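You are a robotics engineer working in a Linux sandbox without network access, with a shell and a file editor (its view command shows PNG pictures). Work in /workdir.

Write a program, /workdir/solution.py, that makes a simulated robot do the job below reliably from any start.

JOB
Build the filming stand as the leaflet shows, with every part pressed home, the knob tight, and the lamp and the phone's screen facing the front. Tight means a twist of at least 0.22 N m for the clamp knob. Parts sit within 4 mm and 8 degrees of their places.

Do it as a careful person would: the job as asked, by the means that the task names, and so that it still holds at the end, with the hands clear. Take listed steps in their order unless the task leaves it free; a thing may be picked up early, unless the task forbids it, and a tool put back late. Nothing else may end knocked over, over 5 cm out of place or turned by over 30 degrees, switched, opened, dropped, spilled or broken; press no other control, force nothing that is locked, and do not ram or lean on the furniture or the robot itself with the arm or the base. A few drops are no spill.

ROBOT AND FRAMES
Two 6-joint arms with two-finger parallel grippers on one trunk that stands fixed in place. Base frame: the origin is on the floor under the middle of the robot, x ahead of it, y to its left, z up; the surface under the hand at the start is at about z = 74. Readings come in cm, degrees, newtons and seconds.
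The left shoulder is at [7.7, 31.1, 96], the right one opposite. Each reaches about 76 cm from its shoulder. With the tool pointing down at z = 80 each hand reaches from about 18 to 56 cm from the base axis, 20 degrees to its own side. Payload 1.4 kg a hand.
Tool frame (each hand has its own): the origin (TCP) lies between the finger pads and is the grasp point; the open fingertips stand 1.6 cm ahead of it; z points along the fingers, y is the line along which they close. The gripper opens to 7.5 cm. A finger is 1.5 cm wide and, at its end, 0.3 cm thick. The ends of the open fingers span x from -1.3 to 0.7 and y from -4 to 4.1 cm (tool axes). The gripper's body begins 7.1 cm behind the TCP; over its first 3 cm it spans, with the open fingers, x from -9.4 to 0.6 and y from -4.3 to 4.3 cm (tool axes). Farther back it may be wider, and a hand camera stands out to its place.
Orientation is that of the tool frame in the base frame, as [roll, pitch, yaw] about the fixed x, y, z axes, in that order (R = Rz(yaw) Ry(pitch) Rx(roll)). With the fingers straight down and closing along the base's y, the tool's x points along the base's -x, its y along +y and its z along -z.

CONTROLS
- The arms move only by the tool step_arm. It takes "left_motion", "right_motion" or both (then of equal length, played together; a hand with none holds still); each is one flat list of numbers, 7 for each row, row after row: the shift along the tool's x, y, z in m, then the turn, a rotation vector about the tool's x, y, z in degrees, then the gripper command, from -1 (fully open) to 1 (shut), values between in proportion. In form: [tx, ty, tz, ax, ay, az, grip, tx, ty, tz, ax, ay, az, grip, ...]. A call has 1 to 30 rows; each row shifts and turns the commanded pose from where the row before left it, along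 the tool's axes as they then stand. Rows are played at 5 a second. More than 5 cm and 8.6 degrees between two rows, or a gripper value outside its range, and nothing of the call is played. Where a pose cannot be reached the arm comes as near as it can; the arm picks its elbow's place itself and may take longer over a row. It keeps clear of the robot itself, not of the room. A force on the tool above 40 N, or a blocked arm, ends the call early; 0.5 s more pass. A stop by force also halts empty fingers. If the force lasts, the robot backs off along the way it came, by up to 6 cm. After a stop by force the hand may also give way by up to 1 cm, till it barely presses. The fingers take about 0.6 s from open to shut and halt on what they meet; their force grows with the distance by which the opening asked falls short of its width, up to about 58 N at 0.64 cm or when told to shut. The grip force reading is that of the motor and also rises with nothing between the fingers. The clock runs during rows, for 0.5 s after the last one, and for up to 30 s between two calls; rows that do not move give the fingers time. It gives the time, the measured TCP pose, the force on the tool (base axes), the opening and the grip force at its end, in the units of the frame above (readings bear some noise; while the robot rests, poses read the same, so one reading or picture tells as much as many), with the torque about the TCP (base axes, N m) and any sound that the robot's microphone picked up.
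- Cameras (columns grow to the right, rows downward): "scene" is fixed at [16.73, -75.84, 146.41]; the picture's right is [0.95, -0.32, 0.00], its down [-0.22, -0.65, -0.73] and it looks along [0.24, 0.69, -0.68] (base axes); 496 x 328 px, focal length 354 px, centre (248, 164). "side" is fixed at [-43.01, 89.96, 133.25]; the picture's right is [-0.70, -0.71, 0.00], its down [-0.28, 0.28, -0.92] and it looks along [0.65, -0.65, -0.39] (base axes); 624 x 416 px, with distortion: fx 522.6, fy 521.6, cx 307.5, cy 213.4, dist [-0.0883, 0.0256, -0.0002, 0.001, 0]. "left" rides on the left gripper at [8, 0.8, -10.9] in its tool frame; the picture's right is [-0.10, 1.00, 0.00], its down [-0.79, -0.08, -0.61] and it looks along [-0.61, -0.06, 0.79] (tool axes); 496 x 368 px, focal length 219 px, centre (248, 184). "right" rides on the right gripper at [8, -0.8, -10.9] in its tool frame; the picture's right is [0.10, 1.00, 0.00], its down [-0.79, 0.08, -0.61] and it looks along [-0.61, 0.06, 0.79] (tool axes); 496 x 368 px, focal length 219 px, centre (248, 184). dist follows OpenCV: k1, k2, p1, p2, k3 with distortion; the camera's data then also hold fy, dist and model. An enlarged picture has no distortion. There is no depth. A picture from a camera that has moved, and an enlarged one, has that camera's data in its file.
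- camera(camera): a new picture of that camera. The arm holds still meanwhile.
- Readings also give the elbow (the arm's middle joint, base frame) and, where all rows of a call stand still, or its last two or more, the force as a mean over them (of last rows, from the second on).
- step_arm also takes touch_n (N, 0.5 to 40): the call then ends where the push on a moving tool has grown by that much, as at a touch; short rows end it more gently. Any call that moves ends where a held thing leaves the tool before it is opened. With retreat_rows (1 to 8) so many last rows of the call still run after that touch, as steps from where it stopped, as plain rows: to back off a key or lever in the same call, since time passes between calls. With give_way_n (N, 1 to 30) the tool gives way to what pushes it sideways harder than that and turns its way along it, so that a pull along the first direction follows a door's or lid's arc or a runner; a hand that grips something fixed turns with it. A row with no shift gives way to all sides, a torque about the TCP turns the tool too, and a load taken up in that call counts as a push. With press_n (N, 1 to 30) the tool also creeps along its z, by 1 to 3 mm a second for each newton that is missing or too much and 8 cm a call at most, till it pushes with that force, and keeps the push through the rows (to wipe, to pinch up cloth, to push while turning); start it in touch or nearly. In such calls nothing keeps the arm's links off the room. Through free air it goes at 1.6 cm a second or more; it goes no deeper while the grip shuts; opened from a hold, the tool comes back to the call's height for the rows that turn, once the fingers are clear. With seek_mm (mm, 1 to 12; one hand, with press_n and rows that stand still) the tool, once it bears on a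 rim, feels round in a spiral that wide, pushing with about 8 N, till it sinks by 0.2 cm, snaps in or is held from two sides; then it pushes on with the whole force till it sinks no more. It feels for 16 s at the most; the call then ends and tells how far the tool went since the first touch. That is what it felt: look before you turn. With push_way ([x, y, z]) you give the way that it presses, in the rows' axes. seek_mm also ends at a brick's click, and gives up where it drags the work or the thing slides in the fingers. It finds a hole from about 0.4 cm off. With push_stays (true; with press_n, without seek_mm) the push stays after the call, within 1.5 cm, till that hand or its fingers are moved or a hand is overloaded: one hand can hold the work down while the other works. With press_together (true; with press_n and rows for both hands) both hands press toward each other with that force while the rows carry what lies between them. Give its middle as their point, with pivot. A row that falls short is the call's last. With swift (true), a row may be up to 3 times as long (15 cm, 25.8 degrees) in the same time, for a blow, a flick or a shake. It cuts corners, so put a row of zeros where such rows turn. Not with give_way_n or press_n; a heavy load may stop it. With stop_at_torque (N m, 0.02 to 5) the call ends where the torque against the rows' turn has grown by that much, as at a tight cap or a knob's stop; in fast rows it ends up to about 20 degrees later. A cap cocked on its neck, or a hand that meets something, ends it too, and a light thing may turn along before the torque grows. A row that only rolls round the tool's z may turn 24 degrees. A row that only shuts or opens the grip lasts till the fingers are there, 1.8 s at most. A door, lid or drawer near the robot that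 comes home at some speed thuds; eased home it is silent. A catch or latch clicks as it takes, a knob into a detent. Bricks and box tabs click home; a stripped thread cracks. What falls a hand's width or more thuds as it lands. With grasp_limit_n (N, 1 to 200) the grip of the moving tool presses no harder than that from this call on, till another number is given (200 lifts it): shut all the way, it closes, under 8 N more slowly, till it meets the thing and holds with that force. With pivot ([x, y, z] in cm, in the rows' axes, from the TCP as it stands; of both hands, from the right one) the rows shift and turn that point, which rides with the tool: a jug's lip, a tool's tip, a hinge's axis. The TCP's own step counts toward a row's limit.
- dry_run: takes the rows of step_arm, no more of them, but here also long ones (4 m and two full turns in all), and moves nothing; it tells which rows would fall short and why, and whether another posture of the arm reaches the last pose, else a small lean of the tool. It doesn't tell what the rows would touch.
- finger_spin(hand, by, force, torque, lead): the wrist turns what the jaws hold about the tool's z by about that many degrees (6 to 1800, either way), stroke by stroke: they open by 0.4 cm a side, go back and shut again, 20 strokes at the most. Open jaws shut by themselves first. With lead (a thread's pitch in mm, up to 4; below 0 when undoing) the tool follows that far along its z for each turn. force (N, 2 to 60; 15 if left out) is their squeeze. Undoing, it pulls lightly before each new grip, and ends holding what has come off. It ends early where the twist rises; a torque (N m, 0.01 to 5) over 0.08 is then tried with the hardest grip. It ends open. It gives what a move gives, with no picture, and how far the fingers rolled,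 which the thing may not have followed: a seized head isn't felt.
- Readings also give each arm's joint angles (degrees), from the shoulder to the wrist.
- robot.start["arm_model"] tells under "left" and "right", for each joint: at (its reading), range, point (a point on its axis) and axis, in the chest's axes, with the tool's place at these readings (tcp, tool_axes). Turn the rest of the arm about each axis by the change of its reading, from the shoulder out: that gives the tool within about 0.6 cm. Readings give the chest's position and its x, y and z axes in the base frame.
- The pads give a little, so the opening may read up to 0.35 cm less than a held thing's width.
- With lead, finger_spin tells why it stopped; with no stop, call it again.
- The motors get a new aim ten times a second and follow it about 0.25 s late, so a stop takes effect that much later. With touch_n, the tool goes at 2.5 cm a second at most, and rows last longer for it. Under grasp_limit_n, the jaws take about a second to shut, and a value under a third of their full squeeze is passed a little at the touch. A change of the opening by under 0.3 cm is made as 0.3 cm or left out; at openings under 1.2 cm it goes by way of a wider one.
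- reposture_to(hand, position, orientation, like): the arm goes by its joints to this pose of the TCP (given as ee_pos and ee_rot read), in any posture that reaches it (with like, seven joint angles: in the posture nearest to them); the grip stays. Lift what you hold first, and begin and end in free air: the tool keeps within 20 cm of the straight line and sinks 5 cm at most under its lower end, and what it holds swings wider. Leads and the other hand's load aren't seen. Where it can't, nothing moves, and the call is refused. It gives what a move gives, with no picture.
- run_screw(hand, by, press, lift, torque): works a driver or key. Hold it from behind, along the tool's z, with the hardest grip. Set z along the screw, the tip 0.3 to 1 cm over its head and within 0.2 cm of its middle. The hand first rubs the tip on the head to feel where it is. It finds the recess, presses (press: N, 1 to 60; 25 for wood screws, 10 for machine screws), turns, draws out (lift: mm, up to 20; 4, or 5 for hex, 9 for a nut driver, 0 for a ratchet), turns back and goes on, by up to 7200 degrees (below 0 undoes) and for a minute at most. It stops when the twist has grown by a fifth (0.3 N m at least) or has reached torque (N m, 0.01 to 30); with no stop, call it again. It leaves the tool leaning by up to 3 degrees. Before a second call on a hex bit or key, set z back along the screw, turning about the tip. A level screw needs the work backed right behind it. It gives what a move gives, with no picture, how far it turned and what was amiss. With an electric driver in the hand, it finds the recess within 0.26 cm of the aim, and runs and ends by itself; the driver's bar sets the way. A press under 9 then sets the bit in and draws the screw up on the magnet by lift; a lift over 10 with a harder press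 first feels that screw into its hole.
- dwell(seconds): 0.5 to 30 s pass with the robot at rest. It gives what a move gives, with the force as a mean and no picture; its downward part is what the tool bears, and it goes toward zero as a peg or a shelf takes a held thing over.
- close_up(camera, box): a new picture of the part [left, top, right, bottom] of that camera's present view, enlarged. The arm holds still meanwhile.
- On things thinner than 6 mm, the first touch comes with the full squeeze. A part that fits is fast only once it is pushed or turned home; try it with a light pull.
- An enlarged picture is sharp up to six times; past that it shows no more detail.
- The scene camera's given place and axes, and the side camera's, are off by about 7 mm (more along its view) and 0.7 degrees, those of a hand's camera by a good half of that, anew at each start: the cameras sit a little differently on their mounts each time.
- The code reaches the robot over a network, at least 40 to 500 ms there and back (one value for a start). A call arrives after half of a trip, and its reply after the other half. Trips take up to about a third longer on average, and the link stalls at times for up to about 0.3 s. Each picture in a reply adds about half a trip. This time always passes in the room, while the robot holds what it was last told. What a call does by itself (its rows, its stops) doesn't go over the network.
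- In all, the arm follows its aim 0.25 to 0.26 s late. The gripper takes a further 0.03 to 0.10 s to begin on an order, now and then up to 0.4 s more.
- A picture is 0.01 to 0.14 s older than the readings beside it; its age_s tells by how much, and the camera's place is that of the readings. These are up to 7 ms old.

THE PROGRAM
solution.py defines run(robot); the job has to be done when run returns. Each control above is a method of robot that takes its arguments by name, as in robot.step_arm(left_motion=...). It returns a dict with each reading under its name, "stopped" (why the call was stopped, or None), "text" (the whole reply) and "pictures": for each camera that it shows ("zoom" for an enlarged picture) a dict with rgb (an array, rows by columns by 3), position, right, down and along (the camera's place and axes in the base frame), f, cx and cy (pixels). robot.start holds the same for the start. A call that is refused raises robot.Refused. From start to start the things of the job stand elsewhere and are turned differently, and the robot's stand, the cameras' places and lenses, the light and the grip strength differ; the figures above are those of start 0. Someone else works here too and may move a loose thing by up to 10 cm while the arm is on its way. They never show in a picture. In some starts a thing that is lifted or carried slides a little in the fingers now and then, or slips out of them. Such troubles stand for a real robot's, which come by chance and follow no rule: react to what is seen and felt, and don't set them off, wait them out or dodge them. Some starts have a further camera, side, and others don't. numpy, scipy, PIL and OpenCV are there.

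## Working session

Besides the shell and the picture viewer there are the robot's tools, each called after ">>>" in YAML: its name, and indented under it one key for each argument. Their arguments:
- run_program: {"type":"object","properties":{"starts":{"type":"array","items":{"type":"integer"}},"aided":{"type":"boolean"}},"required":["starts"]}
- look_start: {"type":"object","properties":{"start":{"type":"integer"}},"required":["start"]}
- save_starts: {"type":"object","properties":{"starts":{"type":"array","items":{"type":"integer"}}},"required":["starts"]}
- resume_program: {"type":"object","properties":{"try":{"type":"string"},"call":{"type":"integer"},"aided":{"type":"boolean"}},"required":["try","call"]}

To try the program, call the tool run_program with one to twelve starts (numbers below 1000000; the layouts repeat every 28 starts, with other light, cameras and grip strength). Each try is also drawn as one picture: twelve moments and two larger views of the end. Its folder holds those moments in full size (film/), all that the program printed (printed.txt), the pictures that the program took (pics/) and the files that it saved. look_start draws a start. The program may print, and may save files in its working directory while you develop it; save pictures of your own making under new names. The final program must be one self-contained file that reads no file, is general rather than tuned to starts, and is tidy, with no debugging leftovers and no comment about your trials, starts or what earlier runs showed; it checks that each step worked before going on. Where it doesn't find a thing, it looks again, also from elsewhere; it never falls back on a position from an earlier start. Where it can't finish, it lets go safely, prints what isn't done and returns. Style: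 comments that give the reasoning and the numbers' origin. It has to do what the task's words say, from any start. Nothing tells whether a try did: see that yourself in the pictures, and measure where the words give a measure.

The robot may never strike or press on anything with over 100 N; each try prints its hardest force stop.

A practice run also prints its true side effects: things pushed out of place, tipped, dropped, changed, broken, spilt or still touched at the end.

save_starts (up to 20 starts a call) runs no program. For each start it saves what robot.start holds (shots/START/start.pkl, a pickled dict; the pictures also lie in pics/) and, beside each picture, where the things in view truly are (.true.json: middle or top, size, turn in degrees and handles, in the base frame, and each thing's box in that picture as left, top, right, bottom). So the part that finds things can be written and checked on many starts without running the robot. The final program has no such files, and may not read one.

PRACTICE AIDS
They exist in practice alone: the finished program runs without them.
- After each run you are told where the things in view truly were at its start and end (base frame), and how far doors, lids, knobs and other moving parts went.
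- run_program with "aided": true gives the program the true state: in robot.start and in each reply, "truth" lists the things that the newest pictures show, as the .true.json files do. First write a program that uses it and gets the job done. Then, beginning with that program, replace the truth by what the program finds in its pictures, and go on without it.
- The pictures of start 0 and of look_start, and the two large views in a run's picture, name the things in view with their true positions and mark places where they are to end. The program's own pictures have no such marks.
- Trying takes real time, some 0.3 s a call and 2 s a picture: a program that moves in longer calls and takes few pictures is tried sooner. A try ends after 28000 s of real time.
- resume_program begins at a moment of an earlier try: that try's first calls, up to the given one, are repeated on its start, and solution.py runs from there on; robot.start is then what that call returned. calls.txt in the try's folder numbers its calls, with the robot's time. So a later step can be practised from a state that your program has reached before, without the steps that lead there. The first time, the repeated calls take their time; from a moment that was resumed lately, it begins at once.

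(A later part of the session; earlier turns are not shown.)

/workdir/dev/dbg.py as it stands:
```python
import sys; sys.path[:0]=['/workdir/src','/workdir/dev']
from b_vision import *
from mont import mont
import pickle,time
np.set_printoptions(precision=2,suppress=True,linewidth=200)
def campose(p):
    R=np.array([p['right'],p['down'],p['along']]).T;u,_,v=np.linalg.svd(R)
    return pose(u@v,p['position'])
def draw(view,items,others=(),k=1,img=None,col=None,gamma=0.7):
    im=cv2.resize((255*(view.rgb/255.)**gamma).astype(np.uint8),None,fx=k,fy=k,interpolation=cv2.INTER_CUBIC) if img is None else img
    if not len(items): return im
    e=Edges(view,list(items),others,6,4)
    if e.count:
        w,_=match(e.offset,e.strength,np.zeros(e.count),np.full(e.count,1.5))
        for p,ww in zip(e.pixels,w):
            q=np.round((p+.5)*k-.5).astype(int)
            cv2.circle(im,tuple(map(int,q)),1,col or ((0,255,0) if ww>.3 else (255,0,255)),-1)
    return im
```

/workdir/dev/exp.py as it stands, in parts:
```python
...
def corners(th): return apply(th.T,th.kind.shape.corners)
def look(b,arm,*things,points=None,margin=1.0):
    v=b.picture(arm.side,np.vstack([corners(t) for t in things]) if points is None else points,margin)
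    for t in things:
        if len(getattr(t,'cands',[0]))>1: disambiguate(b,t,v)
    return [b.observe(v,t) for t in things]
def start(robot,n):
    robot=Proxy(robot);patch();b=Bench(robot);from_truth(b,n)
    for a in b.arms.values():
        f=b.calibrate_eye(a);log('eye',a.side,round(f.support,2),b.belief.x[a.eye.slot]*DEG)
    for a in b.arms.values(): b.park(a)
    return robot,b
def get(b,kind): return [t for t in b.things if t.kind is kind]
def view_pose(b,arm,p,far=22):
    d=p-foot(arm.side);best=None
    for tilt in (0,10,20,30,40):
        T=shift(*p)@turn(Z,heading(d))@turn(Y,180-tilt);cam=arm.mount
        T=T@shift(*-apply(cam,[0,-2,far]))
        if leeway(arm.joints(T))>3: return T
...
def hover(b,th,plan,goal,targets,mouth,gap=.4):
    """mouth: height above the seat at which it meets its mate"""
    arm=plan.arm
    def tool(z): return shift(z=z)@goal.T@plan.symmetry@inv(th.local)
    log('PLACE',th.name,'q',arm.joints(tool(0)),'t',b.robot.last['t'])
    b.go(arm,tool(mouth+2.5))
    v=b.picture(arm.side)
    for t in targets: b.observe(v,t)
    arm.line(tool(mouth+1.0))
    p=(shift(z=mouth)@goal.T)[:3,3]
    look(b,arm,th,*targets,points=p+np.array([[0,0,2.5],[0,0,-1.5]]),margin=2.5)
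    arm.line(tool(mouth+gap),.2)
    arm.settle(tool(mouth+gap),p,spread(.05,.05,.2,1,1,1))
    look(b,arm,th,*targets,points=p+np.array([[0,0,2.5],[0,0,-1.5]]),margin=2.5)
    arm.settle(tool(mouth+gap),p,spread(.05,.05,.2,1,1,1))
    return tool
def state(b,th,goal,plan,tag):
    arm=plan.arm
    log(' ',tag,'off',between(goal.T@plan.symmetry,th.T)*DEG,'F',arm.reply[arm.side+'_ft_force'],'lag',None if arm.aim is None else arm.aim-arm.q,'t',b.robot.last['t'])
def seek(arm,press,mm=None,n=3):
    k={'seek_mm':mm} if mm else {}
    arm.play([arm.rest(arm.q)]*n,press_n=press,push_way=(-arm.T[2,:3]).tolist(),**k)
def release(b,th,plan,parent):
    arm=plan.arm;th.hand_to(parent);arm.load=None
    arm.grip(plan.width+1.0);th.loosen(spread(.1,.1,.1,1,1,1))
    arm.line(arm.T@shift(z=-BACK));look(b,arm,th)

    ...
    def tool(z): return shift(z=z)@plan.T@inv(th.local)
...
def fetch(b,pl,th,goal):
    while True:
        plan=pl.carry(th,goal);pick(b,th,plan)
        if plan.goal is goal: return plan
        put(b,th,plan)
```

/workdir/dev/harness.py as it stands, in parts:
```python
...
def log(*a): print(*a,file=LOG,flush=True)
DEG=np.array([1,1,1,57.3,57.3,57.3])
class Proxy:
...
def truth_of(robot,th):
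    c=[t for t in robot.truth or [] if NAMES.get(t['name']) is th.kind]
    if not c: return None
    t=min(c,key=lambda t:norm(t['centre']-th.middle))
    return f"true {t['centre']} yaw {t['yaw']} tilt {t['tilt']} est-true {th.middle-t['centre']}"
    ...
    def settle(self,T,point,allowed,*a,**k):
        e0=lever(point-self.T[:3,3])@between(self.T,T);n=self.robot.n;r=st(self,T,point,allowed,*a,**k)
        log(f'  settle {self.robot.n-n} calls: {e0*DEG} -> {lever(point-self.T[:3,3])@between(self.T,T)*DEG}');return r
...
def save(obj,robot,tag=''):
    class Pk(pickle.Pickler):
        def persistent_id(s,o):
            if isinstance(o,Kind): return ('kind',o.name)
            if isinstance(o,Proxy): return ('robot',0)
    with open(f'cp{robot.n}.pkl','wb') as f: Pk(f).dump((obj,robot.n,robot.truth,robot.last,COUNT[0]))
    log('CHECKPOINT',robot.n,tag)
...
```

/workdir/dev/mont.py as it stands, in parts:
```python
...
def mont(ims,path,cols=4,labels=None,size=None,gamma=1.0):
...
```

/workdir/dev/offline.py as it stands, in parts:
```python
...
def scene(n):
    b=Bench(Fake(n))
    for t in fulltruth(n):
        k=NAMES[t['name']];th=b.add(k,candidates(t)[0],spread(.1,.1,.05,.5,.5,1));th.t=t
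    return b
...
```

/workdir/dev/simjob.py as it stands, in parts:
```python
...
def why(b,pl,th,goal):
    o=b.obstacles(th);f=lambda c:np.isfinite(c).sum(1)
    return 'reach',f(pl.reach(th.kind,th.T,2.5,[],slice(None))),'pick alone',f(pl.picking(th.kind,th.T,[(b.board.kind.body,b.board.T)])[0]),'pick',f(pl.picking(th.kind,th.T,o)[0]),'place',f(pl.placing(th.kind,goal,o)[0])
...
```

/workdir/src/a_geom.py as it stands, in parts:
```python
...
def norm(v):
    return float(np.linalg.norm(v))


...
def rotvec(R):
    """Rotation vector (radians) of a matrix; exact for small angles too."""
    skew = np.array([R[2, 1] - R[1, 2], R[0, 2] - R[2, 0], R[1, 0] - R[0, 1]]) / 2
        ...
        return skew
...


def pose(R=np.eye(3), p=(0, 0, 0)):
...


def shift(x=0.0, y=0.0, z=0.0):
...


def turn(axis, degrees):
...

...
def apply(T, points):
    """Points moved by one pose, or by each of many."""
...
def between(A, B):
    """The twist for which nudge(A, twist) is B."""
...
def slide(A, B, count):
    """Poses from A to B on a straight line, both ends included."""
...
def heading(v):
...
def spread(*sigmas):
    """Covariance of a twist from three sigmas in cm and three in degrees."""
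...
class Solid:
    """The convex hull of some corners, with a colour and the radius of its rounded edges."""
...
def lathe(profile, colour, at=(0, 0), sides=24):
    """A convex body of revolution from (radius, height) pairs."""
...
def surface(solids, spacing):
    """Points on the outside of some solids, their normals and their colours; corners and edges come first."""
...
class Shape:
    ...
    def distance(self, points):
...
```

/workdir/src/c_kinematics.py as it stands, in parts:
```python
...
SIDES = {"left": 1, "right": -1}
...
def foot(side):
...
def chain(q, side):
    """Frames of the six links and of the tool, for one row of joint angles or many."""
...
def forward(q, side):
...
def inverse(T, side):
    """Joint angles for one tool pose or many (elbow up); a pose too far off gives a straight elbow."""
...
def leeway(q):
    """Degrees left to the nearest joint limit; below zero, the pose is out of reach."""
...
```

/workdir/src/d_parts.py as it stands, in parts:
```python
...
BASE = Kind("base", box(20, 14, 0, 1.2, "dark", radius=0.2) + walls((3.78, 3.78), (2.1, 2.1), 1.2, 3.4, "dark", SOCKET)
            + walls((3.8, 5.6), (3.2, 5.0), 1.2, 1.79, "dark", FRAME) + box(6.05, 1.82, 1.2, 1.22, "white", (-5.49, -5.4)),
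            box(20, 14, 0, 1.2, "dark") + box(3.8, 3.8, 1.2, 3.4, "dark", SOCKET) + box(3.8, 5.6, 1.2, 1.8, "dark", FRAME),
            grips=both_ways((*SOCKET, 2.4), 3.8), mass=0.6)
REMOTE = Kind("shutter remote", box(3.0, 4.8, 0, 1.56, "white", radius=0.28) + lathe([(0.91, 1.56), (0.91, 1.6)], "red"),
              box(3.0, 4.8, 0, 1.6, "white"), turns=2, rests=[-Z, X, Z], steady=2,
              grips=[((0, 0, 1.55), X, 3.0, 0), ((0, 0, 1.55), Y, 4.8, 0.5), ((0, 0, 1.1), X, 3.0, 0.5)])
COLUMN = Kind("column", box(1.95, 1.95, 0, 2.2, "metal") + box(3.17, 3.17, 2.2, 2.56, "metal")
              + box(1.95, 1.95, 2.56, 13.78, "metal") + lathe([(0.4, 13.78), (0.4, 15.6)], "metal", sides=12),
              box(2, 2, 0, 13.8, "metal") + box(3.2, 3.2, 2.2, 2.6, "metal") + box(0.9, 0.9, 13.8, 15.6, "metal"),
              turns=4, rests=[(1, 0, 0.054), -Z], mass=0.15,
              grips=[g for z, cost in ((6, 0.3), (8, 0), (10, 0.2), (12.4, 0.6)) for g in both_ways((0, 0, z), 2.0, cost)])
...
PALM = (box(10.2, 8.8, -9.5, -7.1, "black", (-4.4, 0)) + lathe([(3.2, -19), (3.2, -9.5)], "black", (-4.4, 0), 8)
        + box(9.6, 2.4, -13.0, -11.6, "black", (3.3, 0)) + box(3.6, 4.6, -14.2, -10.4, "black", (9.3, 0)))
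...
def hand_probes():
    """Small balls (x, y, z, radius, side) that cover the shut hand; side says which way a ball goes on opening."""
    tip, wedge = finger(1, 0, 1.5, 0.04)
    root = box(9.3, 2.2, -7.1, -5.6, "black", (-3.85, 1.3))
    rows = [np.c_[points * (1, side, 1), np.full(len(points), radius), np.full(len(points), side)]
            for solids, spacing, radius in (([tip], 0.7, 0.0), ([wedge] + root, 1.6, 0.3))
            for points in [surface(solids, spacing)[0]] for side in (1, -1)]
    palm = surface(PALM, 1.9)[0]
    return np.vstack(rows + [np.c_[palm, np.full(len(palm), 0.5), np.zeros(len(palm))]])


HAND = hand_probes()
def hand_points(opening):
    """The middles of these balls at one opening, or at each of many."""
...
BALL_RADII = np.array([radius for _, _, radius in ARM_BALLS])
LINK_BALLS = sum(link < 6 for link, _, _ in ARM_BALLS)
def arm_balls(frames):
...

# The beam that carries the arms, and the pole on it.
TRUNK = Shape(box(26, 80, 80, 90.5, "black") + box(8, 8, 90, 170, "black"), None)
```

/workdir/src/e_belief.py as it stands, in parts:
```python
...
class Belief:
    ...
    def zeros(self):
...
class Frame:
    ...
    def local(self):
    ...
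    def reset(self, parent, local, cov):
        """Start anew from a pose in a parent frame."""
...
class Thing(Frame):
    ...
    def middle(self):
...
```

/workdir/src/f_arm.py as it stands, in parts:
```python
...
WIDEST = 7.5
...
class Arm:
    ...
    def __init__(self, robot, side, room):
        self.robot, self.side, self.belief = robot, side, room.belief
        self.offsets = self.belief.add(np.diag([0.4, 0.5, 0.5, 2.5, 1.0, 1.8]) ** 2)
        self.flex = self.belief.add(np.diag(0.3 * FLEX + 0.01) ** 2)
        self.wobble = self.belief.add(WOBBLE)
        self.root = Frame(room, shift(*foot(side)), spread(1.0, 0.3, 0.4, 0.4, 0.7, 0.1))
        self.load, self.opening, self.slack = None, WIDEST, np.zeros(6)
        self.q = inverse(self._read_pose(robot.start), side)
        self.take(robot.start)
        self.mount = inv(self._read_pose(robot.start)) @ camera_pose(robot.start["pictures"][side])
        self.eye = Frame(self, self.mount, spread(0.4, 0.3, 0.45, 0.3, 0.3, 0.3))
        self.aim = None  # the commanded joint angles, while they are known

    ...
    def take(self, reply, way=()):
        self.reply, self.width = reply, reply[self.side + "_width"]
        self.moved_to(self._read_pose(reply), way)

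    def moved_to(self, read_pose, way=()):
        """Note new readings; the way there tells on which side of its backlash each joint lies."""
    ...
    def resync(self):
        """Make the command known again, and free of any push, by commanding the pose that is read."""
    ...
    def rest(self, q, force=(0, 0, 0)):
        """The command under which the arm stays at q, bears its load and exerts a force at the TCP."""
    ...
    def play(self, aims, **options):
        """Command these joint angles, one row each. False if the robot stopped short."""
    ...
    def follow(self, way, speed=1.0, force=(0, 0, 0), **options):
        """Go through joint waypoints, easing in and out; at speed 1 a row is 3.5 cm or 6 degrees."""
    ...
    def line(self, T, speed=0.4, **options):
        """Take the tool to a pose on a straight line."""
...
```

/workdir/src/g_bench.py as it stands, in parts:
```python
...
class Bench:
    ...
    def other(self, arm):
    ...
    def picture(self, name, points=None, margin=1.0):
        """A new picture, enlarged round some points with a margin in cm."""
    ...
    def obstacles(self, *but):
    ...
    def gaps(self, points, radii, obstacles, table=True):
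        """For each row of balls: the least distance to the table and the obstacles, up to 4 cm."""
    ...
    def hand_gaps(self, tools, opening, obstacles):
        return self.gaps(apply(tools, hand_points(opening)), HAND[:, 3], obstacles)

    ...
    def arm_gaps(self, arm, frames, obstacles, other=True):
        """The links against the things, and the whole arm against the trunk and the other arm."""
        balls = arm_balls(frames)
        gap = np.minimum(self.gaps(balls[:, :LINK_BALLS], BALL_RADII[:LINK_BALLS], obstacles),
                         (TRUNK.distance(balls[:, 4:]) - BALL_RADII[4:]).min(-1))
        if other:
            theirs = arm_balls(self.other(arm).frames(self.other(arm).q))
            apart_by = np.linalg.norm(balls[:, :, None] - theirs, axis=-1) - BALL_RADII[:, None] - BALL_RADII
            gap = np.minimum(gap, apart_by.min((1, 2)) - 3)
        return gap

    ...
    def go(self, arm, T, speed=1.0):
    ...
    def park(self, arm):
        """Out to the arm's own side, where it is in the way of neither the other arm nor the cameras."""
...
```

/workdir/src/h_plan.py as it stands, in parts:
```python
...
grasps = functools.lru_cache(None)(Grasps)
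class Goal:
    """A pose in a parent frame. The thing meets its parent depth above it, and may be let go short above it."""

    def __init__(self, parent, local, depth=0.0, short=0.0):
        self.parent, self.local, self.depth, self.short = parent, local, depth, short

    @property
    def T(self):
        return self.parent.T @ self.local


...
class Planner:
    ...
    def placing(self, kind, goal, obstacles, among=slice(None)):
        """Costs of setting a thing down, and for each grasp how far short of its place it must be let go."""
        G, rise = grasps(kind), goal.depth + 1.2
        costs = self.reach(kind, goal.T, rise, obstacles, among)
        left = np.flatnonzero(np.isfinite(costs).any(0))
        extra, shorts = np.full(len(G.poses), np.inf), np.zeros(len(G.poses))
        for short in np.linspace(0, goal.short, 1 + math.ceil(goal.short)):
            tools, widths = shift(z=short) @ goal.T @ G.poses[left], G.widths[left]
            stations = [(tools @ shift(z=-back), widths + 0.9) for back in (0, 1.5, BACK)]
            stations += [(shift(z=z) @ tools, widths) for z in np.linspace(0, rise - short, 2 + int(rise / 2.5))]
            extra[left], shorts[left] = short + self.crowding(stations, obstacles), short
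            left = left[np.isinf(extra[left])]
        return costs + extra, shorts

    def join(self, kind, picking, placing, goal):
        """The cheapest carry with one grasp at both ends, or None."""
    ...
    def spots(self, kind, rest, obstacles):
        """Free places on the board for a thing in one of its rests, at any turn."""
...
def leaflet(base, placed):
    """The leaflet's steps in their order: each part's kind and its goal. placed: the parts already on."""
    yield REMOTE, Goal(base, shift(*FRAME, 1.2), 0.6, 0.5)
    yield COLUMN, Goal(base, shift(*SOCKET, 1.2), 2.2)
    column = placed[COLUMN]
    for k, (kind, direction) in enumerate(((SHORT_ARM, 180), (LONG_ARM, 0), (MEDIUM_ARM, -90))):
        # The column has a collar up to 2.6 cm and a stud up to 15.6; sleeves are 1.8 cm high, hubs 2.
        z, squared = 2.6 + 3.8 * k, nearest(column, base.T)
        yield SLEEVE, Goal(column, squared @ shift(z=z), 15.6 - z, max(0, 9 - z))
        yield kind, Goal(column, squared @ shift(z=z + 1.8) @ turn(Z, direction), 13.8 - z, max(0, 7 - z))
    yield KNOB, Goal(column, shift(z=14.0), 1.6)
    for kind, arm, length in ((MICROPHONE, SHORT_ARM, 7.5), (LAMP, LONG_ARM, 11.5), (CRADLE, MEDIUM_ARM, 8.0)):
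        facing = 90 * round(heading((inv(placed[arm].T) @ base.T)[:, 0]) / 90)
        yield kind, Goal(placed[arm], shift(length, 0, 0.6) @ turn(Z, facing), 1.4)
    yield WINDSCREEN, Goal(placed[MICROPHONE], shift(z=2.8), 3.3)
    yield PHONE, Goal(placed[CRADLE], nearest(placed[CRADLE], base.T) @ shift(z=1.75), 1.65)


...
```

>>> run_program:
  starts: [7]
  aided: true

```text
start 7: the program ran to its end; ended at 269 s after 179 calls; force stops 0; side effects: none; picture: runs/016_start7/film.png
truly, at the start (base frame, cm): stand base middle [35.5, 3.3, 76.3], turned -88.0 degrees; spacer sleeve middle [31.8, 41.6, 75.5], turned 15.0 degrees; short stand arm middle [54.9, 30.7, 75.4], turned 179.0 degrees; spacer sleeve middle [22.4, 3.0, 75.5], turned 106.0 degrees; long stand arm middle [42.9, 26.0, 75.6], turned -119.0 degrees; spacer sleeve middle [20.2, 40.6, 75.5], turned 51.0 degrees; medium stand arm middle [23.7, 12.1, 75.6], turned 14.0 degrees; phone middle [42.0, -12.5, 78.6], turned -178.0 degrees; shutter remote middle [20.1, -30.5, 75.4], turned -45.0 degrees; square column middle [50.2, -3.6, 75.9], turned -73.0 degrees; clamp knob middle [28.9, -13.2, 75.6], turned -134.0 degrees; microphone middle [50.1, -36.4, 75.7], turned 175.0 degrees; foam windscreen middle [32.8, -47.6, 75.5], turned 96.0 degrees; video lamp middle [43.9, -40.4, 75.4], turned 179.0 degrees; phone cradle middle [19.7, -8.8, 75.5], turned 79.0 degrees; phone block middle [42.1, -14.5, 75.7], turned -88.0 degrees
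truly, at the end (base frame, cm): stand base middle [35.6, 3.2, 76.3], turned -88.0 degrees; spacer sleeve middle [38.1, 3.3, 79.3], turned -89.0 degrees; short stand arm middle [34.9, 14.2, 76.4], turned 106.0 degrees; spacer sleeve middle [22.4, 3.0, 75.5], turned 106.0 degrees; long stand arm middle [42.9, 25.9, 75.6], turned -119.0 degrees; spacer sleeve middle [20.2, 40.6, 75.5], turned 51.0 degrees; medium stand arm middle [23.8, 12.1, 75.6], turned 14.0 degrees; phone middle [42.1, -12.6, 78.6], turned -178.0 degrees; shutter remote middle [32.4, -3.7, 76.7], turned -88.0 degrees; square column middle [38.1, 3.3, 83.6], turned -178.0 degrees; clamp knob middle [28.9, -13.2, 75.6], turned -134.0 degrees; microphone middle [50.1, -36.4, 75.7], turned 175.0 degrees; foam windscreen middle [32.8, -47.6, 75.5], turned 96.0 degrees; video lamp middle [43.9, -40.4, 75.4], turned 179.0 degrees; phone cradle middle [19.8, -8.8, 75.5], turned 79.0 degrees; parts block middle [41.6, -29.6, 75.7], turned -88.0 degrees
```

```bash
cd /workdir; ./lg 200 start '^  o\|settle\|width\|lifted\|in hand\|cands\|eye' 300
```

```text
runs/016_start7
PICK shutter remote right cost 2.46 grasp [0.   0.23 2.21] [-0.   -0.32 -0.95] short 0.5 q [ 17.27  22.42 143.03  31.22   8.22 -27.72] t 35.4
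PLACE shutter remote q [ 36.89  56.03  73.39  65.32 -11.05  32.32] t 51.8
  hover off [ 0.   -0.03  1.02 -0.24 -0.82 -0.71] F [1.3, 0.5, 0.2] lag [ 0.04  0.09 -0.06  0.31 -0.05  0.63] t 68.2
  entered off [ 0.01  0.01  0.21  0.08 -0.23  0.27] F [-7.3, -5.3, 2.8] lag [ 0.01  1.43 -0.77 -0.8  -0.77 -0.51] t 69.8
  down off [-0.02 -0.04  0.27 -0.   -0.08  0.21] F [-3.8, -2.2, -0.4] lag [-0.03 -0.05 -1.02  1.34 -0.12  0.16] t 70.6
true [32.3, -3.7, 76.8] yaw -88.0 tilt 0 est-true [-0.1   0.08  0.06]
  released off [-0.01 -0.03  0.22  0.24 -0.16  0.22] F [-2.1, -0.3, -4.0] lag [-0.37 -1.23 -1.45  0.96  0.56 -0.61] t 73.7
CHECKPOINT 50 shutter remote
PICK column left cost 7.0 grasp [-0.66  0.    5.77] [0.95 0.   0.32] short 0.0 q [-36.43  69.05  43.09  52.42   8.22  34.58] t 80.1
  put [-0.27 -0.03  0.11  0.15  0.74  0.16]
PICK column left cost 4.7 grasp [-0.65  0.    8.27] [ 0.92  0.   -0.38] short 0.0 q [-24.62  37.74 119.02  39.03 -21.24  48.54] t 109.7
PLACE column q [-58.29  22.47 137.46 -33.68 -54.01 -33.8 ] t 120.8
  hover off [-0.05 -0.03  2.52 -0.12 -0.21  0.12] F [0.2, -0.6, -0.1] lag [-0.03 -0.23 -0.32 -0.93 -0.65 -0.7 ] t 136.7
  entered off [ 0.13 -0.1   1.83 -0.24 -0.55  0.39] F [-0.2, -1.3, 3.1] lag [ 0.14  0.92  0.79 -2.14  0.86  0.1 ] t 138.5
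  down off [ 0.1  -0.02  0.21 -0.08 -0.54  0.25] F [-1.0, -1.0, 3.5] lag [ 0.05  0.71  0.49 -1.25  0.58 -0.12] t 139.9
true [38.0, 3.3, 83.8] yaw -178.0 tilt 0 est-true [ 0.07  0.09 -0.02]
  released off [-0.02 -0.    0.22 -0.04 -0.72 -0.26] F [3.2, -4.1, -4.3] lag [-0.24 -1.23  0.89  0.06 -0.79  0.22] t 142.6
CHECKPOINT 98 column
PICK sleeve left cost 5.5 grasp [-0.   -0.27  1.85] [ 0.    0.38 -0.92] short 2.742857142857143 q [ 19.    20.13 135.54  20.13 -24.08 -85.9 ] t 142.6
PLACE sleeve q [-43.61  31.41 105.45  23.95 -16.9  -43.36] t 161.2
  hover off [-0.01 -0.02 13.36 -0.14  0.08 -0.91] F [1.3, -1.0, 0.5] lag [-0.02  0.04 -0.06  0.09  0.47  0.67] t 176.1
  entered off [-0.07 -0.02 12.27 -0.36  0.17 -0.06] F [0.3, 0.3, 3.9] lag [-0.08  1.06  0.61 -0.59 -0.91 -0.73] t 177.7
  [122 t=181.8] step_arm {} stopped: None {'heard': 'snap'}
  down off [ 0.31  0.05  3.97  0.48 -0.92  0.  ] F [0.8, -2.6, 11.3] lag [ 0.25  1.95  2.08 -2.66  0.36 -0.28] t 181.8
true [38.1, 3.3, 83.7] yaw -88.0 tilt 1 est-true [ 0.1   0.19 -0.25]
  released off [ 0.02 -0.02 -0.11 -0.07  1.31  0.8 ] F [1.7, -1.0, -2.0] lag [-0.35 -1.27 -0.91  0.85  0.09 -0.5 ] t 184.8
CHECKPOINT 127 sleeve
PICK short arm left cost 6.35 grasp [-0.    0.    1.95] [ 0.  0. -1.] short 0.0 q [ 1.74 60.54 62.15 54.95  2.33  2.31] t 184.8
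  put [-0.61  0.05 -0.04 -0.02  0.8   0.01]
PICK short arm left cost 3.59 grasp [0.27 0.   1.9 ] [-0.38 -0.   -0.92] short 0.8800000000000001 q [ -1.42  15.72 141.77  19.31 -23.6  -85.85] t 216.7
PLACE short arm q [-38.63  30.16 102.21  30.57  15.05  47.92] t 235.2
  hover off [-0.07 -0.   11.37 -0.07  0.25  0.04] F [2.5, -1.0, 0.6] lag [-0.04  0.05 -0.17  0.15  0.11 -0.51] t 256.2
  entered off [-0.19  0.11 10.26 -0.01  0.32  0.1 ] F [3.2, -1.9, 1.7] lag [ 0.13  0.28  0.17 -0.49 -0.01  0.1 ] t 257.8
  down off [-0.63  0.22  8.04 -1.98 -0.97  0.87] F [-7.2, 8.1, 38.2] lag [ -0.27   9.49   5.1  -11.32  -0.72   0.97] t 261.8
true [37.3, 7.1, 90.4] yaw -87.0 tilt 4 est-true [-0.13  0.01 -1.02]
  [176 t=264.5] step_arm {} stopped: None {'heard': 'thud'}
  released off [0. 0. 0. 0. 0. 0.] F [-1.5, -1.0, -4.2] lag [ 0.38 -1.27 -1.15  0.64  0.42  0.48] t 264.5
CHECKPOINT 178 short arm
PICK sleeve left cost 3.21 grasp [-0.    0.09  1.89] [ 0.   -0.13 -0.99] short 0.8666666666666666 q [ 30.9    3.4  157.87  14.58   5.09  69.09] t 264.5
  [179 t=268.8] step_arm {} stopped: stopped in row 17 (left hand): the arm was blocked (arm near the robot's body); the commanded pose is now the measured one {'left hand out of reach, approached as far as the arm can': "row 16 (row 16: the arm would meet the robot's body; short by 0.6 cm and 1.0 d
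Traceback (most recent call last):
  File "solution.py", line 23, in run
    plan=fetch(b,pl,th,g);tool=hover(b,th,plan,g,[base] if k<2 else [col],g.depth);arm=plan.arm
  File "/workdir/dev/exp.py", line 69, in fetch
    plan=pl.carry(th,goal);pick(b,th,plan)
                           ~~~~^^^^^^^^^^^
  File "/workdir/dev/exp.py", line 24, in pick
    b.go(arm,th.T@plan.grasp@shift(z=-BACK))
    ~~~~^^^^^^^^^^^^^^^^^^^^^^^^^^^^^^^^^^^^
  File "/workdir/src/g_bench.py", line 173, in go
    raise Trouble(f"the {arm.side} arm was stopped on its way")
f_arm.Trouble: the left arm was stopped on its way
```

```bash
cd /workdir; python3 - <<'E'
s=open('src/d_parts.py').read()
s=s.replace('''box(2, 2, 0, 13.8, "metal") + box(3.2, 3.2, 2.2, 2.6, "metal") + box(0.9, 0.9, 13.8, 15.6, "metal"),''','''box(1.96, 1.96, 0, 15.6, "metal") + box(3.2, 3.2, 2.2, 2.6, "metal"),''')
s=s.replace('''    palm = surface(PALM, 1.9)[0]
    return np.vstack(rows + [np.c_[palm, np.full(len(palm), 0.5), np.zeros(len(palm))]])''','''    palm = surface([Solid(s.corners - 0.3 * np.sign(s.corners - s.corners.mean(0)), "black") for s in PALM], 1.6)[0]
    return np.vstack(rows + [np.c_[palm, np.full(len(palm), 0.6), np.zeros(len(palm))]])''')
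open('src/d_parts.py','w').write(s)
s=open('src/h_plan.py').read()
s=s.replace('''    """A pose in a parent frame. The thing meets its parent depth above it, and may be let go short above it."""

    def __init__(self, parent, local, depth=0.0, short=0.0):
        self.parent, self.local, self.depth, self.short = parent, local, depth, short
''','''    """A pose in a parent frame, reached from above.

    The thing enters its parent depth above the pose, after passing over a stud of some height.
    It may be let go up to short above the pose.
    """

    def __init__(self, parent, local, depth=0.0, short=0.0, stud=0.0):
        self.parent, self.local, self.depth, self.short, self.rise = parent, local, depth, short, depth + stud + 1.2
''')
s=s.replace("G, rise = grasps(kind), goal.depth + 1.2","G, rise = grasps(kind), goal.rise")
s=s.replace("# The column has a collar up to 2.6 cm and a stud up to 15.6; sleeves are 1.8 cm high, hubs 2.","# The column has a collar up to 2.6 cm, a shaft up to 13.8 and a stud of 1.8; sleeves are 1.8 cm high, hubs 2.")
s=s.replace("15.6 - z, max(0, 9 - z))","13.8 - z, max(0, 9 - z), 1.8)").replace("13.8 - z, max(0, 7 - z))","12.0 - z, max(0, 7 - z), 1.8)")
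open('src/h_plan.py','w').write(s)
s=open('dev/exp.py').read()
s=s.replace("b.go(arm,tool(mouth+2.5))","b.go(arm,tool(goal.rise+.5))")
s=s.replace("arm.line(tool(mouth+1.0))","arm.settle(tool(goal.rise),goal.T[:3,3]+goal.rise*Z,spread(.2,.2,.4,2,2,2));arm.line(tool(mouth+1.0),.2)")
open('dev/exp.py','w').write(s)
E
cat > solution.py <<'E'
import sys; sys.path[:0]=['/workdir/src','/workdir/dev']
from exp import *
def run(robot):
  try:
    robot=Proxy(robot);b=Bench(robot);rng=np.random.default_rng(0);D=[]
    for a in b.arms.values(): a.resync()
    for side in SIDES:
        a=b.arms[side];o=b.other(a);s=SIDES[side]
        o.follow([inverse(shift(20,-58*s,100)@turn(Z,-60*s)@turn(Y,180),o.side)])
        home=inverse(shift(40,22*s,90)@turn(Y,180),side);a.follow([home])
        for k in range(260):
            while True:
                T=shift(rng.uniform(10,24),rng.uniform(-25,55)*s,rng.uniform(75,100));d=heading(T[:3,3]-foot(side))
                T=T@turn(Z,d)@turn(X,rng.normal(0,15))@turn(Y,180+rng.normal(8,15))@turn(Z,rng.uniform(-110,110))
                via=shift(16)@T
                if leeway(inverse(T,side))>2 and leeway(inverse(via,side))>2: break
            qv=inverse(via,side);P=np.vstack([forward(np.linspace(a.aim,qv,9),side),slide(via,T,20)[1:]])
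            rows=[[*M[:3,3]/100,*np.degrees(rotvec(M[:3,:3])),-1] for M in inv(P[:-1])@P[1:]]
            r=robot._r.dry_run(**{side+'_motion':np.ravel(rows).tolist()});D.append((side,P[1:],r['text']))
            if k<4: log(r['text'])
    pickle.dump(D,open('dry.pkl','wb'))
  except Exception: log(traceback.format_exc())
E
```

```text
(no output)
```

>>> run_program:
  starts: [7]
  aided: true

```text
start 7: the program ran to its end; ended at 62 s after 526 calls; force stops 0; side effects: none; picture: runs/017_start7/film.png
truly, at the start (base frame, cm): stand base middle [35.5, 3.3, 76.3], turned -88.0 degrees; spacer sleeve middle [31.8, 41.6, 75.5], turned 15.0 degrees; short stand arm middle [54.9, 30.7, 75.4], turned 179.0 degrees; spacer sleeve middle [22.4, 3.0, 75.5], turned 106.0 degrees; long stand arm middle [42.9, 26.0, 75.6], turned -119.0 degrees; spacer sleeve middle [20.2, 40.6, 75.5], turned 51.0 degrees; medium stand arm middle [23.7, 12.1, 75.6], turned 14.0 degrees; phone middle [42.0, -12.5, 78.6], turned -178.0 degrees; shutter remote middle [20.1, -30.5, 75.4], turned -45.0 degrees; square column middle [50.2, -3.6, 75.9], turned -73.0 degrees; clamp knob middle [28.9, -13.2, 75.6], turned -134.0 degrees; microphone middle [50.1, -36.4, 75.7], turned 175.0 degrees; foam windscreen middle [32.8, -47.6, 75.5], turned 96.0 degrees; video lamp middle [43.9, -40.4, 75.4], turned 179.0 degrees; phone cradle middle [19.7, -8.8, 75.5], turned 79.0 degrees; phone block middle [42.1, -14.5, 75.7], turned -88.0 degrees
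truly, at the end (base frame, cm): stand base middle [35.5, 3.3, 76.3], turned -88.0 degrees; spacer sleeve middle [31.8, 41.6, 75.5], turned 15.0 degrees; short stand arm middle [54.9, 30.7, 75.4], turned 179.0 degrees; spacer sleeve middle [22.4, 3.0, 75.5], turned 106.0 degrees; long stand arm middle [42.9, 26.0, 75.6], turned -119.0 degrees; spacer sleeve middle [20.2, 40.6, 75.5], turned 51.0 degrees; medium stand arm middle [23.7, 12.1, 75.6], turned 14.0 degrees; phone middle [42.0, -12.5, 78.6], turned -178.0 degrees; shutter remote middle [20.1, -30.5, 75.4], turned -45.0 degrees; square column middle [50.2, -3.6, 75.9], turned -73.0 degrees; clamp knob middle [28.9, -13.2, 75.6], turned -134.0 degrees; microphone middle [50.1, -36.4, 75.7], turned 175.0 degrees; foam windscreen middle [32.8, -47.6, 75.5], turned 96.0 degrees; video lamp middle [43.9, -40.4, 75.4], turned 179.0 degrees; phone cradle middle [19.7, -8.8, 75.5], turned 79.0 degrees; phone block middle [42.1, -14.5, 75.7], turned -88.0 degrees
```

```bash
cd /workdir; ./lg 12 start zzz 700
```

```text
runs/017_start7
left hand would fall short: row 18, 19, 20, 21, 22, 23, 24, 25, 26, 27, 28 (row 18: the arm would meet the robot's body; short by 0.6 cm and 0.0 degrees; no clear posture reaches the last pose from here)
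left hand would fall short: row 28 (row 28: the arm would meet the robot's body; short by 0.4 cm and 0.0 degrees; no clear posture reaches the last pose from here; it does with the tool turned by [-15.0, 2.0, -2.0] degrees about the base axes)
left hand would fall short: row 15, 16, 17, 18, 19, 20, 21, 22, 23, 24, 25, 26, 27, 28 (row 15: the arm would meet the robot's body; short by 0.8 cm and 0.0 degrees; no clear posture reaches the last pose from here)
every row is in reach
every row is in reach
every row is in reach
every row is in reach
right hand would fall short: row 18, 19, 20, 21, 22, 23, 24, 25, 26, 27, 28 (row 18: the arm would meet the robot's body; short by 1.0 cm and 0.0 degrees; no clear posture reaches the last pose from here)
```

```bash
cd /workdir; cat > dev/trunk.py <<'E'
from offline import *
import re
D=pickle.load(open('runs/017_start7/dry.pkl','rb'));B=[];F=[]
for side,P,text in D:
    m=re.search(r"\(row (\d+): ([^;]*); short by ([\d.]+)",text)
    if not m: F.append((side,P[-1]));continue
    k=int(m[1])-1
    if 'body' in m[2] and k>8: B.append((side,shift(float(m[3]))@P[k]))
print(len(B),len(F))
def pts(side,T):
    fr=chain(inverse(T,side),side);return np.vstack([apply(T,hand_points(7.5)),arm_balls(fr)[3:LINK_BALLS]])*[1,SIDES[side],1]
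R=np.r_[HAND[:,3],BALL_RADII[3:LINK_BALLS]]
PB=np.array([pts(*b) for b in B]);PF=np.array([pts(*b) for b in F])
# carve: free space is what the free poses sweep; show least x for y,z cells
allp=np.vstack([PB.reshape(-1,3),PF.reshape(-1,3)]);allr=np.tile(R,len(PB)+len(PF))
ys=np.arange(-20,62,5);zs=np.arange(72,118,3)
print('    ',' '.join(f'{y:3d}' for y in ys))
for z in zs[::-1]:
    print(f'{z:4d}',' '.join((lambda m:f'{(allp[m,0]-allr[m]).min():3.0f}' if m.any() else '  .')((abs(allp[:,1]-y)<2.5)&(abs(allp[:,2]-z)<1.5)) for y in ys))
pickle.dump((PB,PF,R),open('dev/trunk.pkl','wb'))
E
./py dev/trunk.py
```

```text
225 290
     -20 -15 -10  -5   0   5  10  15  20  25  30  35  40  45  50  55  60
 117   .   .   1   9  -4   3  -2  -1  -5  -9 -14  -7  -7   2  -2   3   4
 114   .   6   8  -4   3  -1   2  -6  -6  -9   2 -14  -8   5   2  -4   1
 111   .   2  -1  -1   4  -3   4   3   5   3   4 -15   3  -1   0  -2  -5
 108   .   4  -5  -4   1  -1  -1  -1   1   3   6   3   2   0  -1  -2   1
 105  17   4  -2  -2  -2  -2  -3  -2  -0   5   5   3   2   1  -0  -3  -5
 102   4   3   0   0  -1  -1  -2  -2   0   5   4   5   0  -1   1  -2  -5
  99   6   1   1   0  -5  -5  -1  -1   2   5  11   6  -1  -1  -1  -2  -2
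  96  10   4   3   2  -4  -4  -1  -0   0   5  10   4   4   2  -2  -3  -1
  93   3   9   6   5   3   3   1   0   1   8   7   5   3   4  -2  -2  -0
  90   4   8   6   5   4   2   6   7   5  10   7   6  -2  -2   3  -3  -3
  87  16  10   5   5   8   4   7   8   9  10  11   9  -2  -4   0  -2  -1
  84  16  16  15  15  16  14  13  12  16  16  16  14  14  -2   1   3   4
  81  17  15  16  16  16  15  16  16  16  16  16  16  16   6   3   3   5
  78  19  16  15  17  16  16  16  16  15  16  16  15  14   8   3   5   6
  75   .  30  18  17  17  14  15  18  17  17  18  16  16  12   9   7  11
  72   .   .  24  25  17  15  19  27  19  24   .  20  18  13  17  12  12
```

```bash
cd /workdir; cat > /tmp/a.py <<'E'
from offline import *
from scipy.optimize import minimize
PB,PF,R=pickle.load(open('dev/trunk.pkl','rb'))
def gap(P,p):
    d=np.stack([P[...,0]-p[0],abs(P[...,1])-p[1],P[...,2]-p[2],p[3]-P[...,2]],-1)
    g=(np.linalg.norm(np.maximum(d,0),axis=-1)+np.minimum(d.max(-1),0)-R)
    c=np.maximum(np.hypot(P[...,0]-6,P[...,1]-30)-p[4],P[...,2]-p[5])-R
    return np.minimum(g.min(1),c.min(1)),g.argmin(1),c.min(1)<g.min(1)
f=lambda p:np.sqrt(.1+gap(PB,p)[0]**2).sum()+np.maximum(0,-gap(PF,p)[0]).sum()
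r=minimize(f,[15,42,86,78,4,100],method='Powell');print(r.x)
g,i,c=gap(PB,r.x);print(np.percentile(g,[0,5,25,50,75,90,95,100]),np.percentile(gap(PF,r.x)[0],[0,2,5,10]),c.sum())
for k in np.argsort(-g)[:14]: print(round(g[k],1),PB[k,i[k]],HAND[i[k],:3] if i[k]<len(HAND) else i[k]-len(HAND),c[k],PB[k,0])
E
./py /tmp/a.py
```

```text
[ 16.33  43.25  85.7   79.49   5.21 100.34]
[-2.72 -1.06 -0.22  0.05  0.21  0.46  1.01 10.14] [-3.47 -0.42  0.21  0.67] 35
10.1 [ 3.8  -2.59 96.14] [-8.5 -2.4 -5.6] False [ 14.27 -12.34  99.69]
2.9 [12.14 12.48 89.27] [-0.54  0.27  1.5 ] True [10.27 13.58 91.33]
1.5 [15.43 31.08 87.35] [-0.54  0.27  1.5 ] True [15.35 30.71 90.32]
1.4 [13.78 35.05 87.48] [0.66 0.33 1.5 ] True [13.32 34.74 90.16]
1.4 [19.75 37.85 89.38] [-0.54 -0.27  1.5 ] True [14.59 31.77 93.69]
1.4 [15.14 29.58 87.59] [-0.54  0.27  1.5 ] True [15.05 29.47 90.58]
1.3 [12.46 22.08 91.3 ] [-0.54 -0.27  1.5 ] True [17.51 20.1  98.56]
1.1 [19.72 28.08 87.42] [-0.54  0.27  1.5 ] True [21.13 27.07 89.86]
1.1 [17.19 17.81 86.32] [ 0.66 -0.33  1.5 ] False [12.09 24.34 89.91]
1.0 [12.91 29.18 86.74] [-0.54 -0.27  1.5 ] False [21.81 27.51 87.13]
1.0 [19.2  28.19 90.9 ] [ 0.66 -0.33  1.5 ] True [18.84 20.35 95.39]
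1.0 [16.49 34.55 90.73] [-0.54 -0.27  1.5 ] True [22.93 37.61 96.32]
1.0 [20.43 26.7  90.5 ] [0.66 0.33 1.5 ] True [21.49 26.45 93.01]
1.0 [ 9.08 41.92 87.8 ] [-0.54 -0.27  1.5 ] True [16.   37.2  91.24]
```

```bash
cd /workdir; python3 - <<'E'
s=open('src/d_parts.py').read()
a=s.index('# The beam that carries')
s=s[:a]+'''# The beam, the shoulders and the pole, with the margin that the robot keeps from them (found with dry_run).
TRUNK = Shape(box(32.8, 87, 79.3, 85.9, "black") + box(12, 12, 85, 170, "black")
              + [lathe([(6.2, 85), (6.2, 100)], "black", foot(side)[:2], 12)[0] for side in SIDES], None)
'''
open('src/d_parts.py','w').write(s)
s=open('src/g_bench.py').read()
s=s.replace('''        return self.gaps(apply(tools, hand_points(opening)), HAND[:, 3], obstacles)''','''        return self.gaps(apply(tools, hand_points(opening)), HAND[:, 3], obstacles + [(TRUNK, np.eye(4))])''')
s=s.replace('''(TRUNK.distance(balls[:, 4:]) - BALL_RADII[4:]).min(-1))''','''(TRUNK.distance(balls[:, 6:LINK_BALLS]) - BALL_RADII[6:LINK_BALLS]).min(-1) + 1)''')
s=s.replace("The links against the things, and the whole arm against the trunk and the other arm.","The links against the things and the trunk, and the whole arm against the other arm.")
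open('src/g_bench.py','w').write(s)
E
cat > solution.py <<'E'
import sys; sys.path[:0]=['/workdir/src','/workdir/dev']
from exp import *
def pull(b,th,g,plan,N=6):
    arm=plan.arm;q=arm.q;z=arm.T[2,3]
    arm.play([arm.rest(q,(0,0,f)) for f in np.linspace(0,N,6)]+[arm.rest(q,(0,0,N))]*2);dz=arm.T[2,3]-z;F=arm.reply[arm.side+'_mean force']
    b.picture(arm.side);log('  PULL',N,'rose',round(dz,2),F,truth_of(b.robot,th));arm.play([arm.rest(q,(0,0,-3))]*3)
def push(b,th,g,plan,N):
    arm=plan.arm;q=arm.q;T=arm.T
    arm.play([arm.rest(q,(0,0,-f)) for f in np.linspace(0,N,8)]+[arm.rest(q,(0,0,-N))]*3);F=arm.reply[arm.side+'_mean force']
    b.picture(arm.side);log('  PUSH',N,'moved',between(T,arm.T)*DEG,F,truth_of(b.robot,th));arm.play([arm.rest(q)]*2)
    return arm.heard
def run(robot):
  try:
    robot,b=start(robot,int(os.getcwd().split('start')[-1]));pl=Planner(b)
    base,remote,col=get(b,BASE)[0],get(b,REMOTE)[0],get(b,COLUMN)[0]
    for arm in b.arms.values():
        for th in (base,col):
            T=view_pose(b,arm,th.middle,26)
            if T is not None: b.go(arm,T);look(b,arm,th)
        b.park(arm)
    placed={};done=[]
    for k,(kind,g) in enumerate(itertools.islice(leaflet(base,placed),8)):
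        th=min([t for t in get(b,kind) if t not in done],key=lambda t:norm(t.middle-[32,35,75]))
        plan=fetch(b,pl,th,g);tool=hover(b,th,plan,g,[base] if k<2 else [col],g.depth);arm=plan.arm;arm.heard=[]
        state(b,th,g,plan,'hover')
        arm.line(tool(g.depth-.8),.08);state(b,th,g,plan,'entered')
        if (inv(g.T)@th.T)[2,3]>g.depth-.15: seek(arm,6,5);state(b,th,g,plan,'seek');arm.resync()
        while (z:=(inv(g.T)@th.T)[2,3])>plan.short+.3:
            arm.line(shift(z=-min(3,z-plan.short+.1))@arm.T,.2);state(b,th,g,plan,'down')
            if z-(inv(g.T)@th.T)[2,3]<.1: break
        b.picture(arm.side);log(truth_of(robot,th))
        if plan.short<1:
            for N in (4,8,13,18,24,30):
                if push(b,th,g,plan,N): break
            pull(b,th,g,plan,4)
        release(b,th,plan,g.parent);th.reset(g.parent,g.local@plan.symmetry,spread(.05,.05,.2,1,1,2));look(b,arm,th);state(b,th,g,plan,'released')
        placed[kind]=th;done.append(th);save((b,placed,done),robot,kind.name)
  except Exception: log(traceback.format_exc())
E
python3 - <<'E'
s=open('/workdir/src/f_arm.py').read()
s=s.replace('''        self.reply, self.width = reply, reply[self.side + "_width"]
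''','''        self.reply, self.width = reply, reply[self.side + "_width"]
        if "heard" in reply:
            self.heard.append(str(reply["heard"]))
''').replace("self.load, self.opening, self.slack = None, WIDEST, np.zeros(6)","self.load, self.opening, self.slack, self.heard = None, WIDEST, np.zeros(6), []")
open('/workdir/src/f_arm.py','w').write(s)
E
```

```text
(no output)
```

>>> run_program:
  starts: [7]
  aided: true

```text
start 7: the program ran to its end; ended at 101 s after 70 calls; force stops 0; side effects: none; picture: runs/018_start7/film.png
truly, at the start (base frame, cm): stand base middle [35.5, 3.3, 76.3], turned -88.0 degrees; spacer sleeve middle [31.8, 41.6, 75.5], turned 15.0 degrees; short stand arm middle [54.9, 30.7, 75.4], turned 179.0 degrees; spacer sleeve middle [22.4, 3.0, 75.5], turned 106.0 degrees; long stand arm middle [42.9, 26.0, 75.6], turned -119.0 degrees; spacer sleeve middle [20.2, 40.6, 75.5], turned 51.0 degrees; medium stand arm middle [23.7, 12.1, 75.6], turned 14.0 degrees; phone middle [42.0, -12.5, 78.6], turned -178.0 degrees; shutter remote middle [20.1, -30.5, 75.4], turned -45.0 degrees; square column middle [50.2, -3.6, 75.9], turned -73.0 degrees; clamp knob middle [28.9, -13.2, 75.6], turned -134.0 degrees; microphone middle [50.1, -36.4, 75.7], turned 175.0 degrees; foam windscreen middle [32.8, -47.6, 75.5], turned 96.0 degrees; video lamp middle [43.9, -40.4, 75.4], turned 179.0 degrees; phone cradle middle [19.7, -8.8, 75.5], turned 79.0 degrees; phone block middle [42.1, -14.5, 75.7], turned -88.0 degrees
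truly, at the end (base frame, cm): stand base middle [35.5, 3.3, 76.3], turned -88.0 degrees; spacer sleeve middle [31.7, 41.6, 75.5], turned 15.0 degrees; short stand arm middle [54.9, 30.7, 75.4], turned 179.0 degrees; spacer sleeve middle [22.3, 3.0, 75.5], turned 106.0 degrees; long stand arm middle [42.9, 26.0, 75.6], turned -119.0 degrees; spacer sleeve middle [20.2, 40.6, 75.5], turned 51.0 degrees; medium stand arm middle [23.7, 12.1, 75.6], turned 14.0 degrees; phone middle [42.0, -12.5, 78.6], turned -178.0 degrees; shutter remote middle [32.3, -3.7, 76.7], turned -88.0 degrees; square column middle [50.2, -3.6, 75.9], turned -73.0 degrees; clamp knob middle [28.9, -13.2, 75.6], turned -134.0 degrees; microphone middle [50.1, -36.4, 75.7], turned 175.0 degrees; foam windscreen middle [32.8, -47.6, 75.5], turned 96.0 degrees; video lamp middle [43.9, -40.4, 75.4], turned 179.0 degrees; phone cradle middle [19.7, -8.8, 75.5], turned 79.0 degrees; work board middle [35.5, 3.3, 74.3], turned -88.0 degrees
```

```bash
cd /workdir; ./lg 200 start '^  o\|settle\|width\|lifted\|in hand\|cands\|eye\|put\|CHECK' 200 | sed 's/  */ /g'
```

```text
runs/018_start7
PICK shutter remote right cost 2.43 grasp [0. 0.18 2.23] [-0. -0.26 -0.97] short 0.5 q [ 15.98 18.76 146.03 28.32 6.84 -29.5 ] t 35.4
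PLACE shutter remote q [37.63 52.06 79.11 59.82 -9.19 33.35] t 50.2
 hover off [ 0.04 0.03 1.17 -0.33 -0.86 -0.34] F [2.3, 1.3, -0.2] lag [-0.06 -0.01 0.19 0.08 -0.07 -0.82] t 68.6
 entered off [-0.07 -0.03 0.21 -0.28 -0.36 0.26] F [-4.6, -3.9, 4.0] lag [-0.1 1.65 -0.25 -0.75 -0.99 -0.83] t 70.3
true [32.3, -3.7, 76.7] yaw -88.0 tilt 0 est-true [-0.13 0.08 0.04]
 PUSH 4 moved [ 0.1 0.01 -0.02 0.04 -0.24 0.22] [1.4, 0.99, 3.53] true [32.3, -3.7, 76.7] yaw -88.0 tilt 0 est-true [-0.02 0.09 0.02]
 PUSH 8 moved [ 0.11 -0.04 -0.18 -0.14 -0.42 0.07] [-0.36, -0.48, 6.81] true [32.3, -3.7, 76.7] yaw -88.0 tilt 0 est-true [ 0.08 0.09 -0.09]
 PUSH 13 moved [ 0.14 -0.04 -0.22 -0.17 -0.48 0.08] [1.43, 1.3, 11.21] true [32.3, -3.7, 76.7] yaw -88.0 tilt 0 est-true [ 0.08 0.07 -0.14]
 PUSH 18 moved [ 0.14 -0.04 -0.28 -0.14 -0.51 0.05] [-0.94, -0.11, 15.53] true [32.3, -3.7, 76.7] yaw -88.0 tilt 0 est-true [ 0.09 0.08 -0.21]
 PUSH 24 moved [ 0.18 -0.05 -0.37 -0.22 -0.55 0.09] [0.64, 1.09, 21.27] true [32.3, -3.7, 76.7] yaw -88.0 tilt 0 est-true [ 0.11 0.06 -0.31]
 PUSH 30 moved [ 0.17 -0.08 -0.45 -0.33 -0.58 0.03] [0.65, 0.85, 27.13] true [32.3, -3.7, 76.7] yaw -88.0 tilt 0 est-true [ 0.11 0.03 -0.4 ]
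 PULL 4 rose 0.08 [1.16, 0.96, -2.47] true [32.3, -3.7, 76.7] yaw -88.0 tilt 0 est-true [-0.17 0.14 0.17]
 released off [-0.02 -0.01 0.24 -0.07 -0.33 0.34] F [-1.4, -0.6, -3.8] lag [-0.2 -1.51 -1.09 0.58 0.2 -0.33] t 101.1
Traceback (most recent call last):
 File "solution.py", line 24, in run
 plan=fetch(b,pl,th,g);tool=hover(b,th,plan,g,[base] if k<2 else [col],g.depth);arm=plan.arm;arm.heard=[]
 File "/workdir/dev/exp.py", line 69, in fetch
 plan=pl.carry(th,goal);pick(b,th,plan)
 ~~~~^^^^^^^^^^^
 File "/workdir/dev/exp.py", line 22, in pick
 arm=plan.arm;b.park(b.other(arm));arm.opening=plan.opening
 ^^^^^^^^
AttributeError: 'NoneType' object has no attribute 'arm'
```

```bash
cd /workdir; cat > /tmp/a.py <<'E'
from simjob import *
b=scene(7);pl=Planner(b);base=get(b,BASE)[0];th=get(b,COLUMN)[0];g=Goal(base,shift(*SOCKET,1.2),2.2)
print(why(b,pl,th,g));o=b.obstacles(th)
P=pl.spots(COLUMN,COLUMN.steady[0],o);print(len(P),apply(P[::18],COLUMN.shape.middle[None])[:,0,:2].round().tolist())
E
./py /tmp/a.py
```

```text
('reach', array([ 42, 131]), 'pick alone', array([ 24, 101]), 'pick', array([24, 51]), 'place', array([78, 57]))
36 [[27.0, 29.0], [32.0, 29.0]]
```

```bash
cd /workdir; cat >> dev/offline.py <<'E'
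COL={'black':(20,20,20),'dark':(70,70,70),'white':(255,255,255),'red':(220,30,30),'blue':(30,80,220),'yellow':(240,200,0),'metal':(170,200,210),'light':(235,235,200),'purple':(130,40,190),'orange':(255,120,0),'wood':(190,140,80),'mat':(150,150,150),'led':(255,255,150),'hole':(0,0,0)}
def topview(b,k=3.0,extra=()):
    im=np.full((int(72*k),int(130*k),3),205,np.uint8)
    px=lambda p:np.c_[(65-p[:,1])*k,(80-p[:,0])*k].round().astype(np.int32)
    S=[(apply(t.T,s.corners),COL[s.colour]) for t in b.things for s in t.kind.shape.solids]+[(s.corners,(90,90,110)) for s in TRUNK.solids]
    for c,col in sorted(S,key=lambda e:e[0][:,2].max()): cv2.fillConvexPoly(im,cv2.convexHull(px(c)),col)
    for shape,T in extra:
        for s in shape.solids: cv2.polylines(im,[cv2.convexHull(px(apply(T,s.corners)))],True,(0,160,0))
    for y in(30,-30): cv2.circle(im,tuple(map(int,px(np.array([[6,y]]))[0])),int(42*k),(180,180,220))
    return im
E
./py - <<'E'
from offline import *
mont([topview(scene(s)) for s in range(28)],'v/a.png',4,range(28))
E
```

```text
(no output)
```

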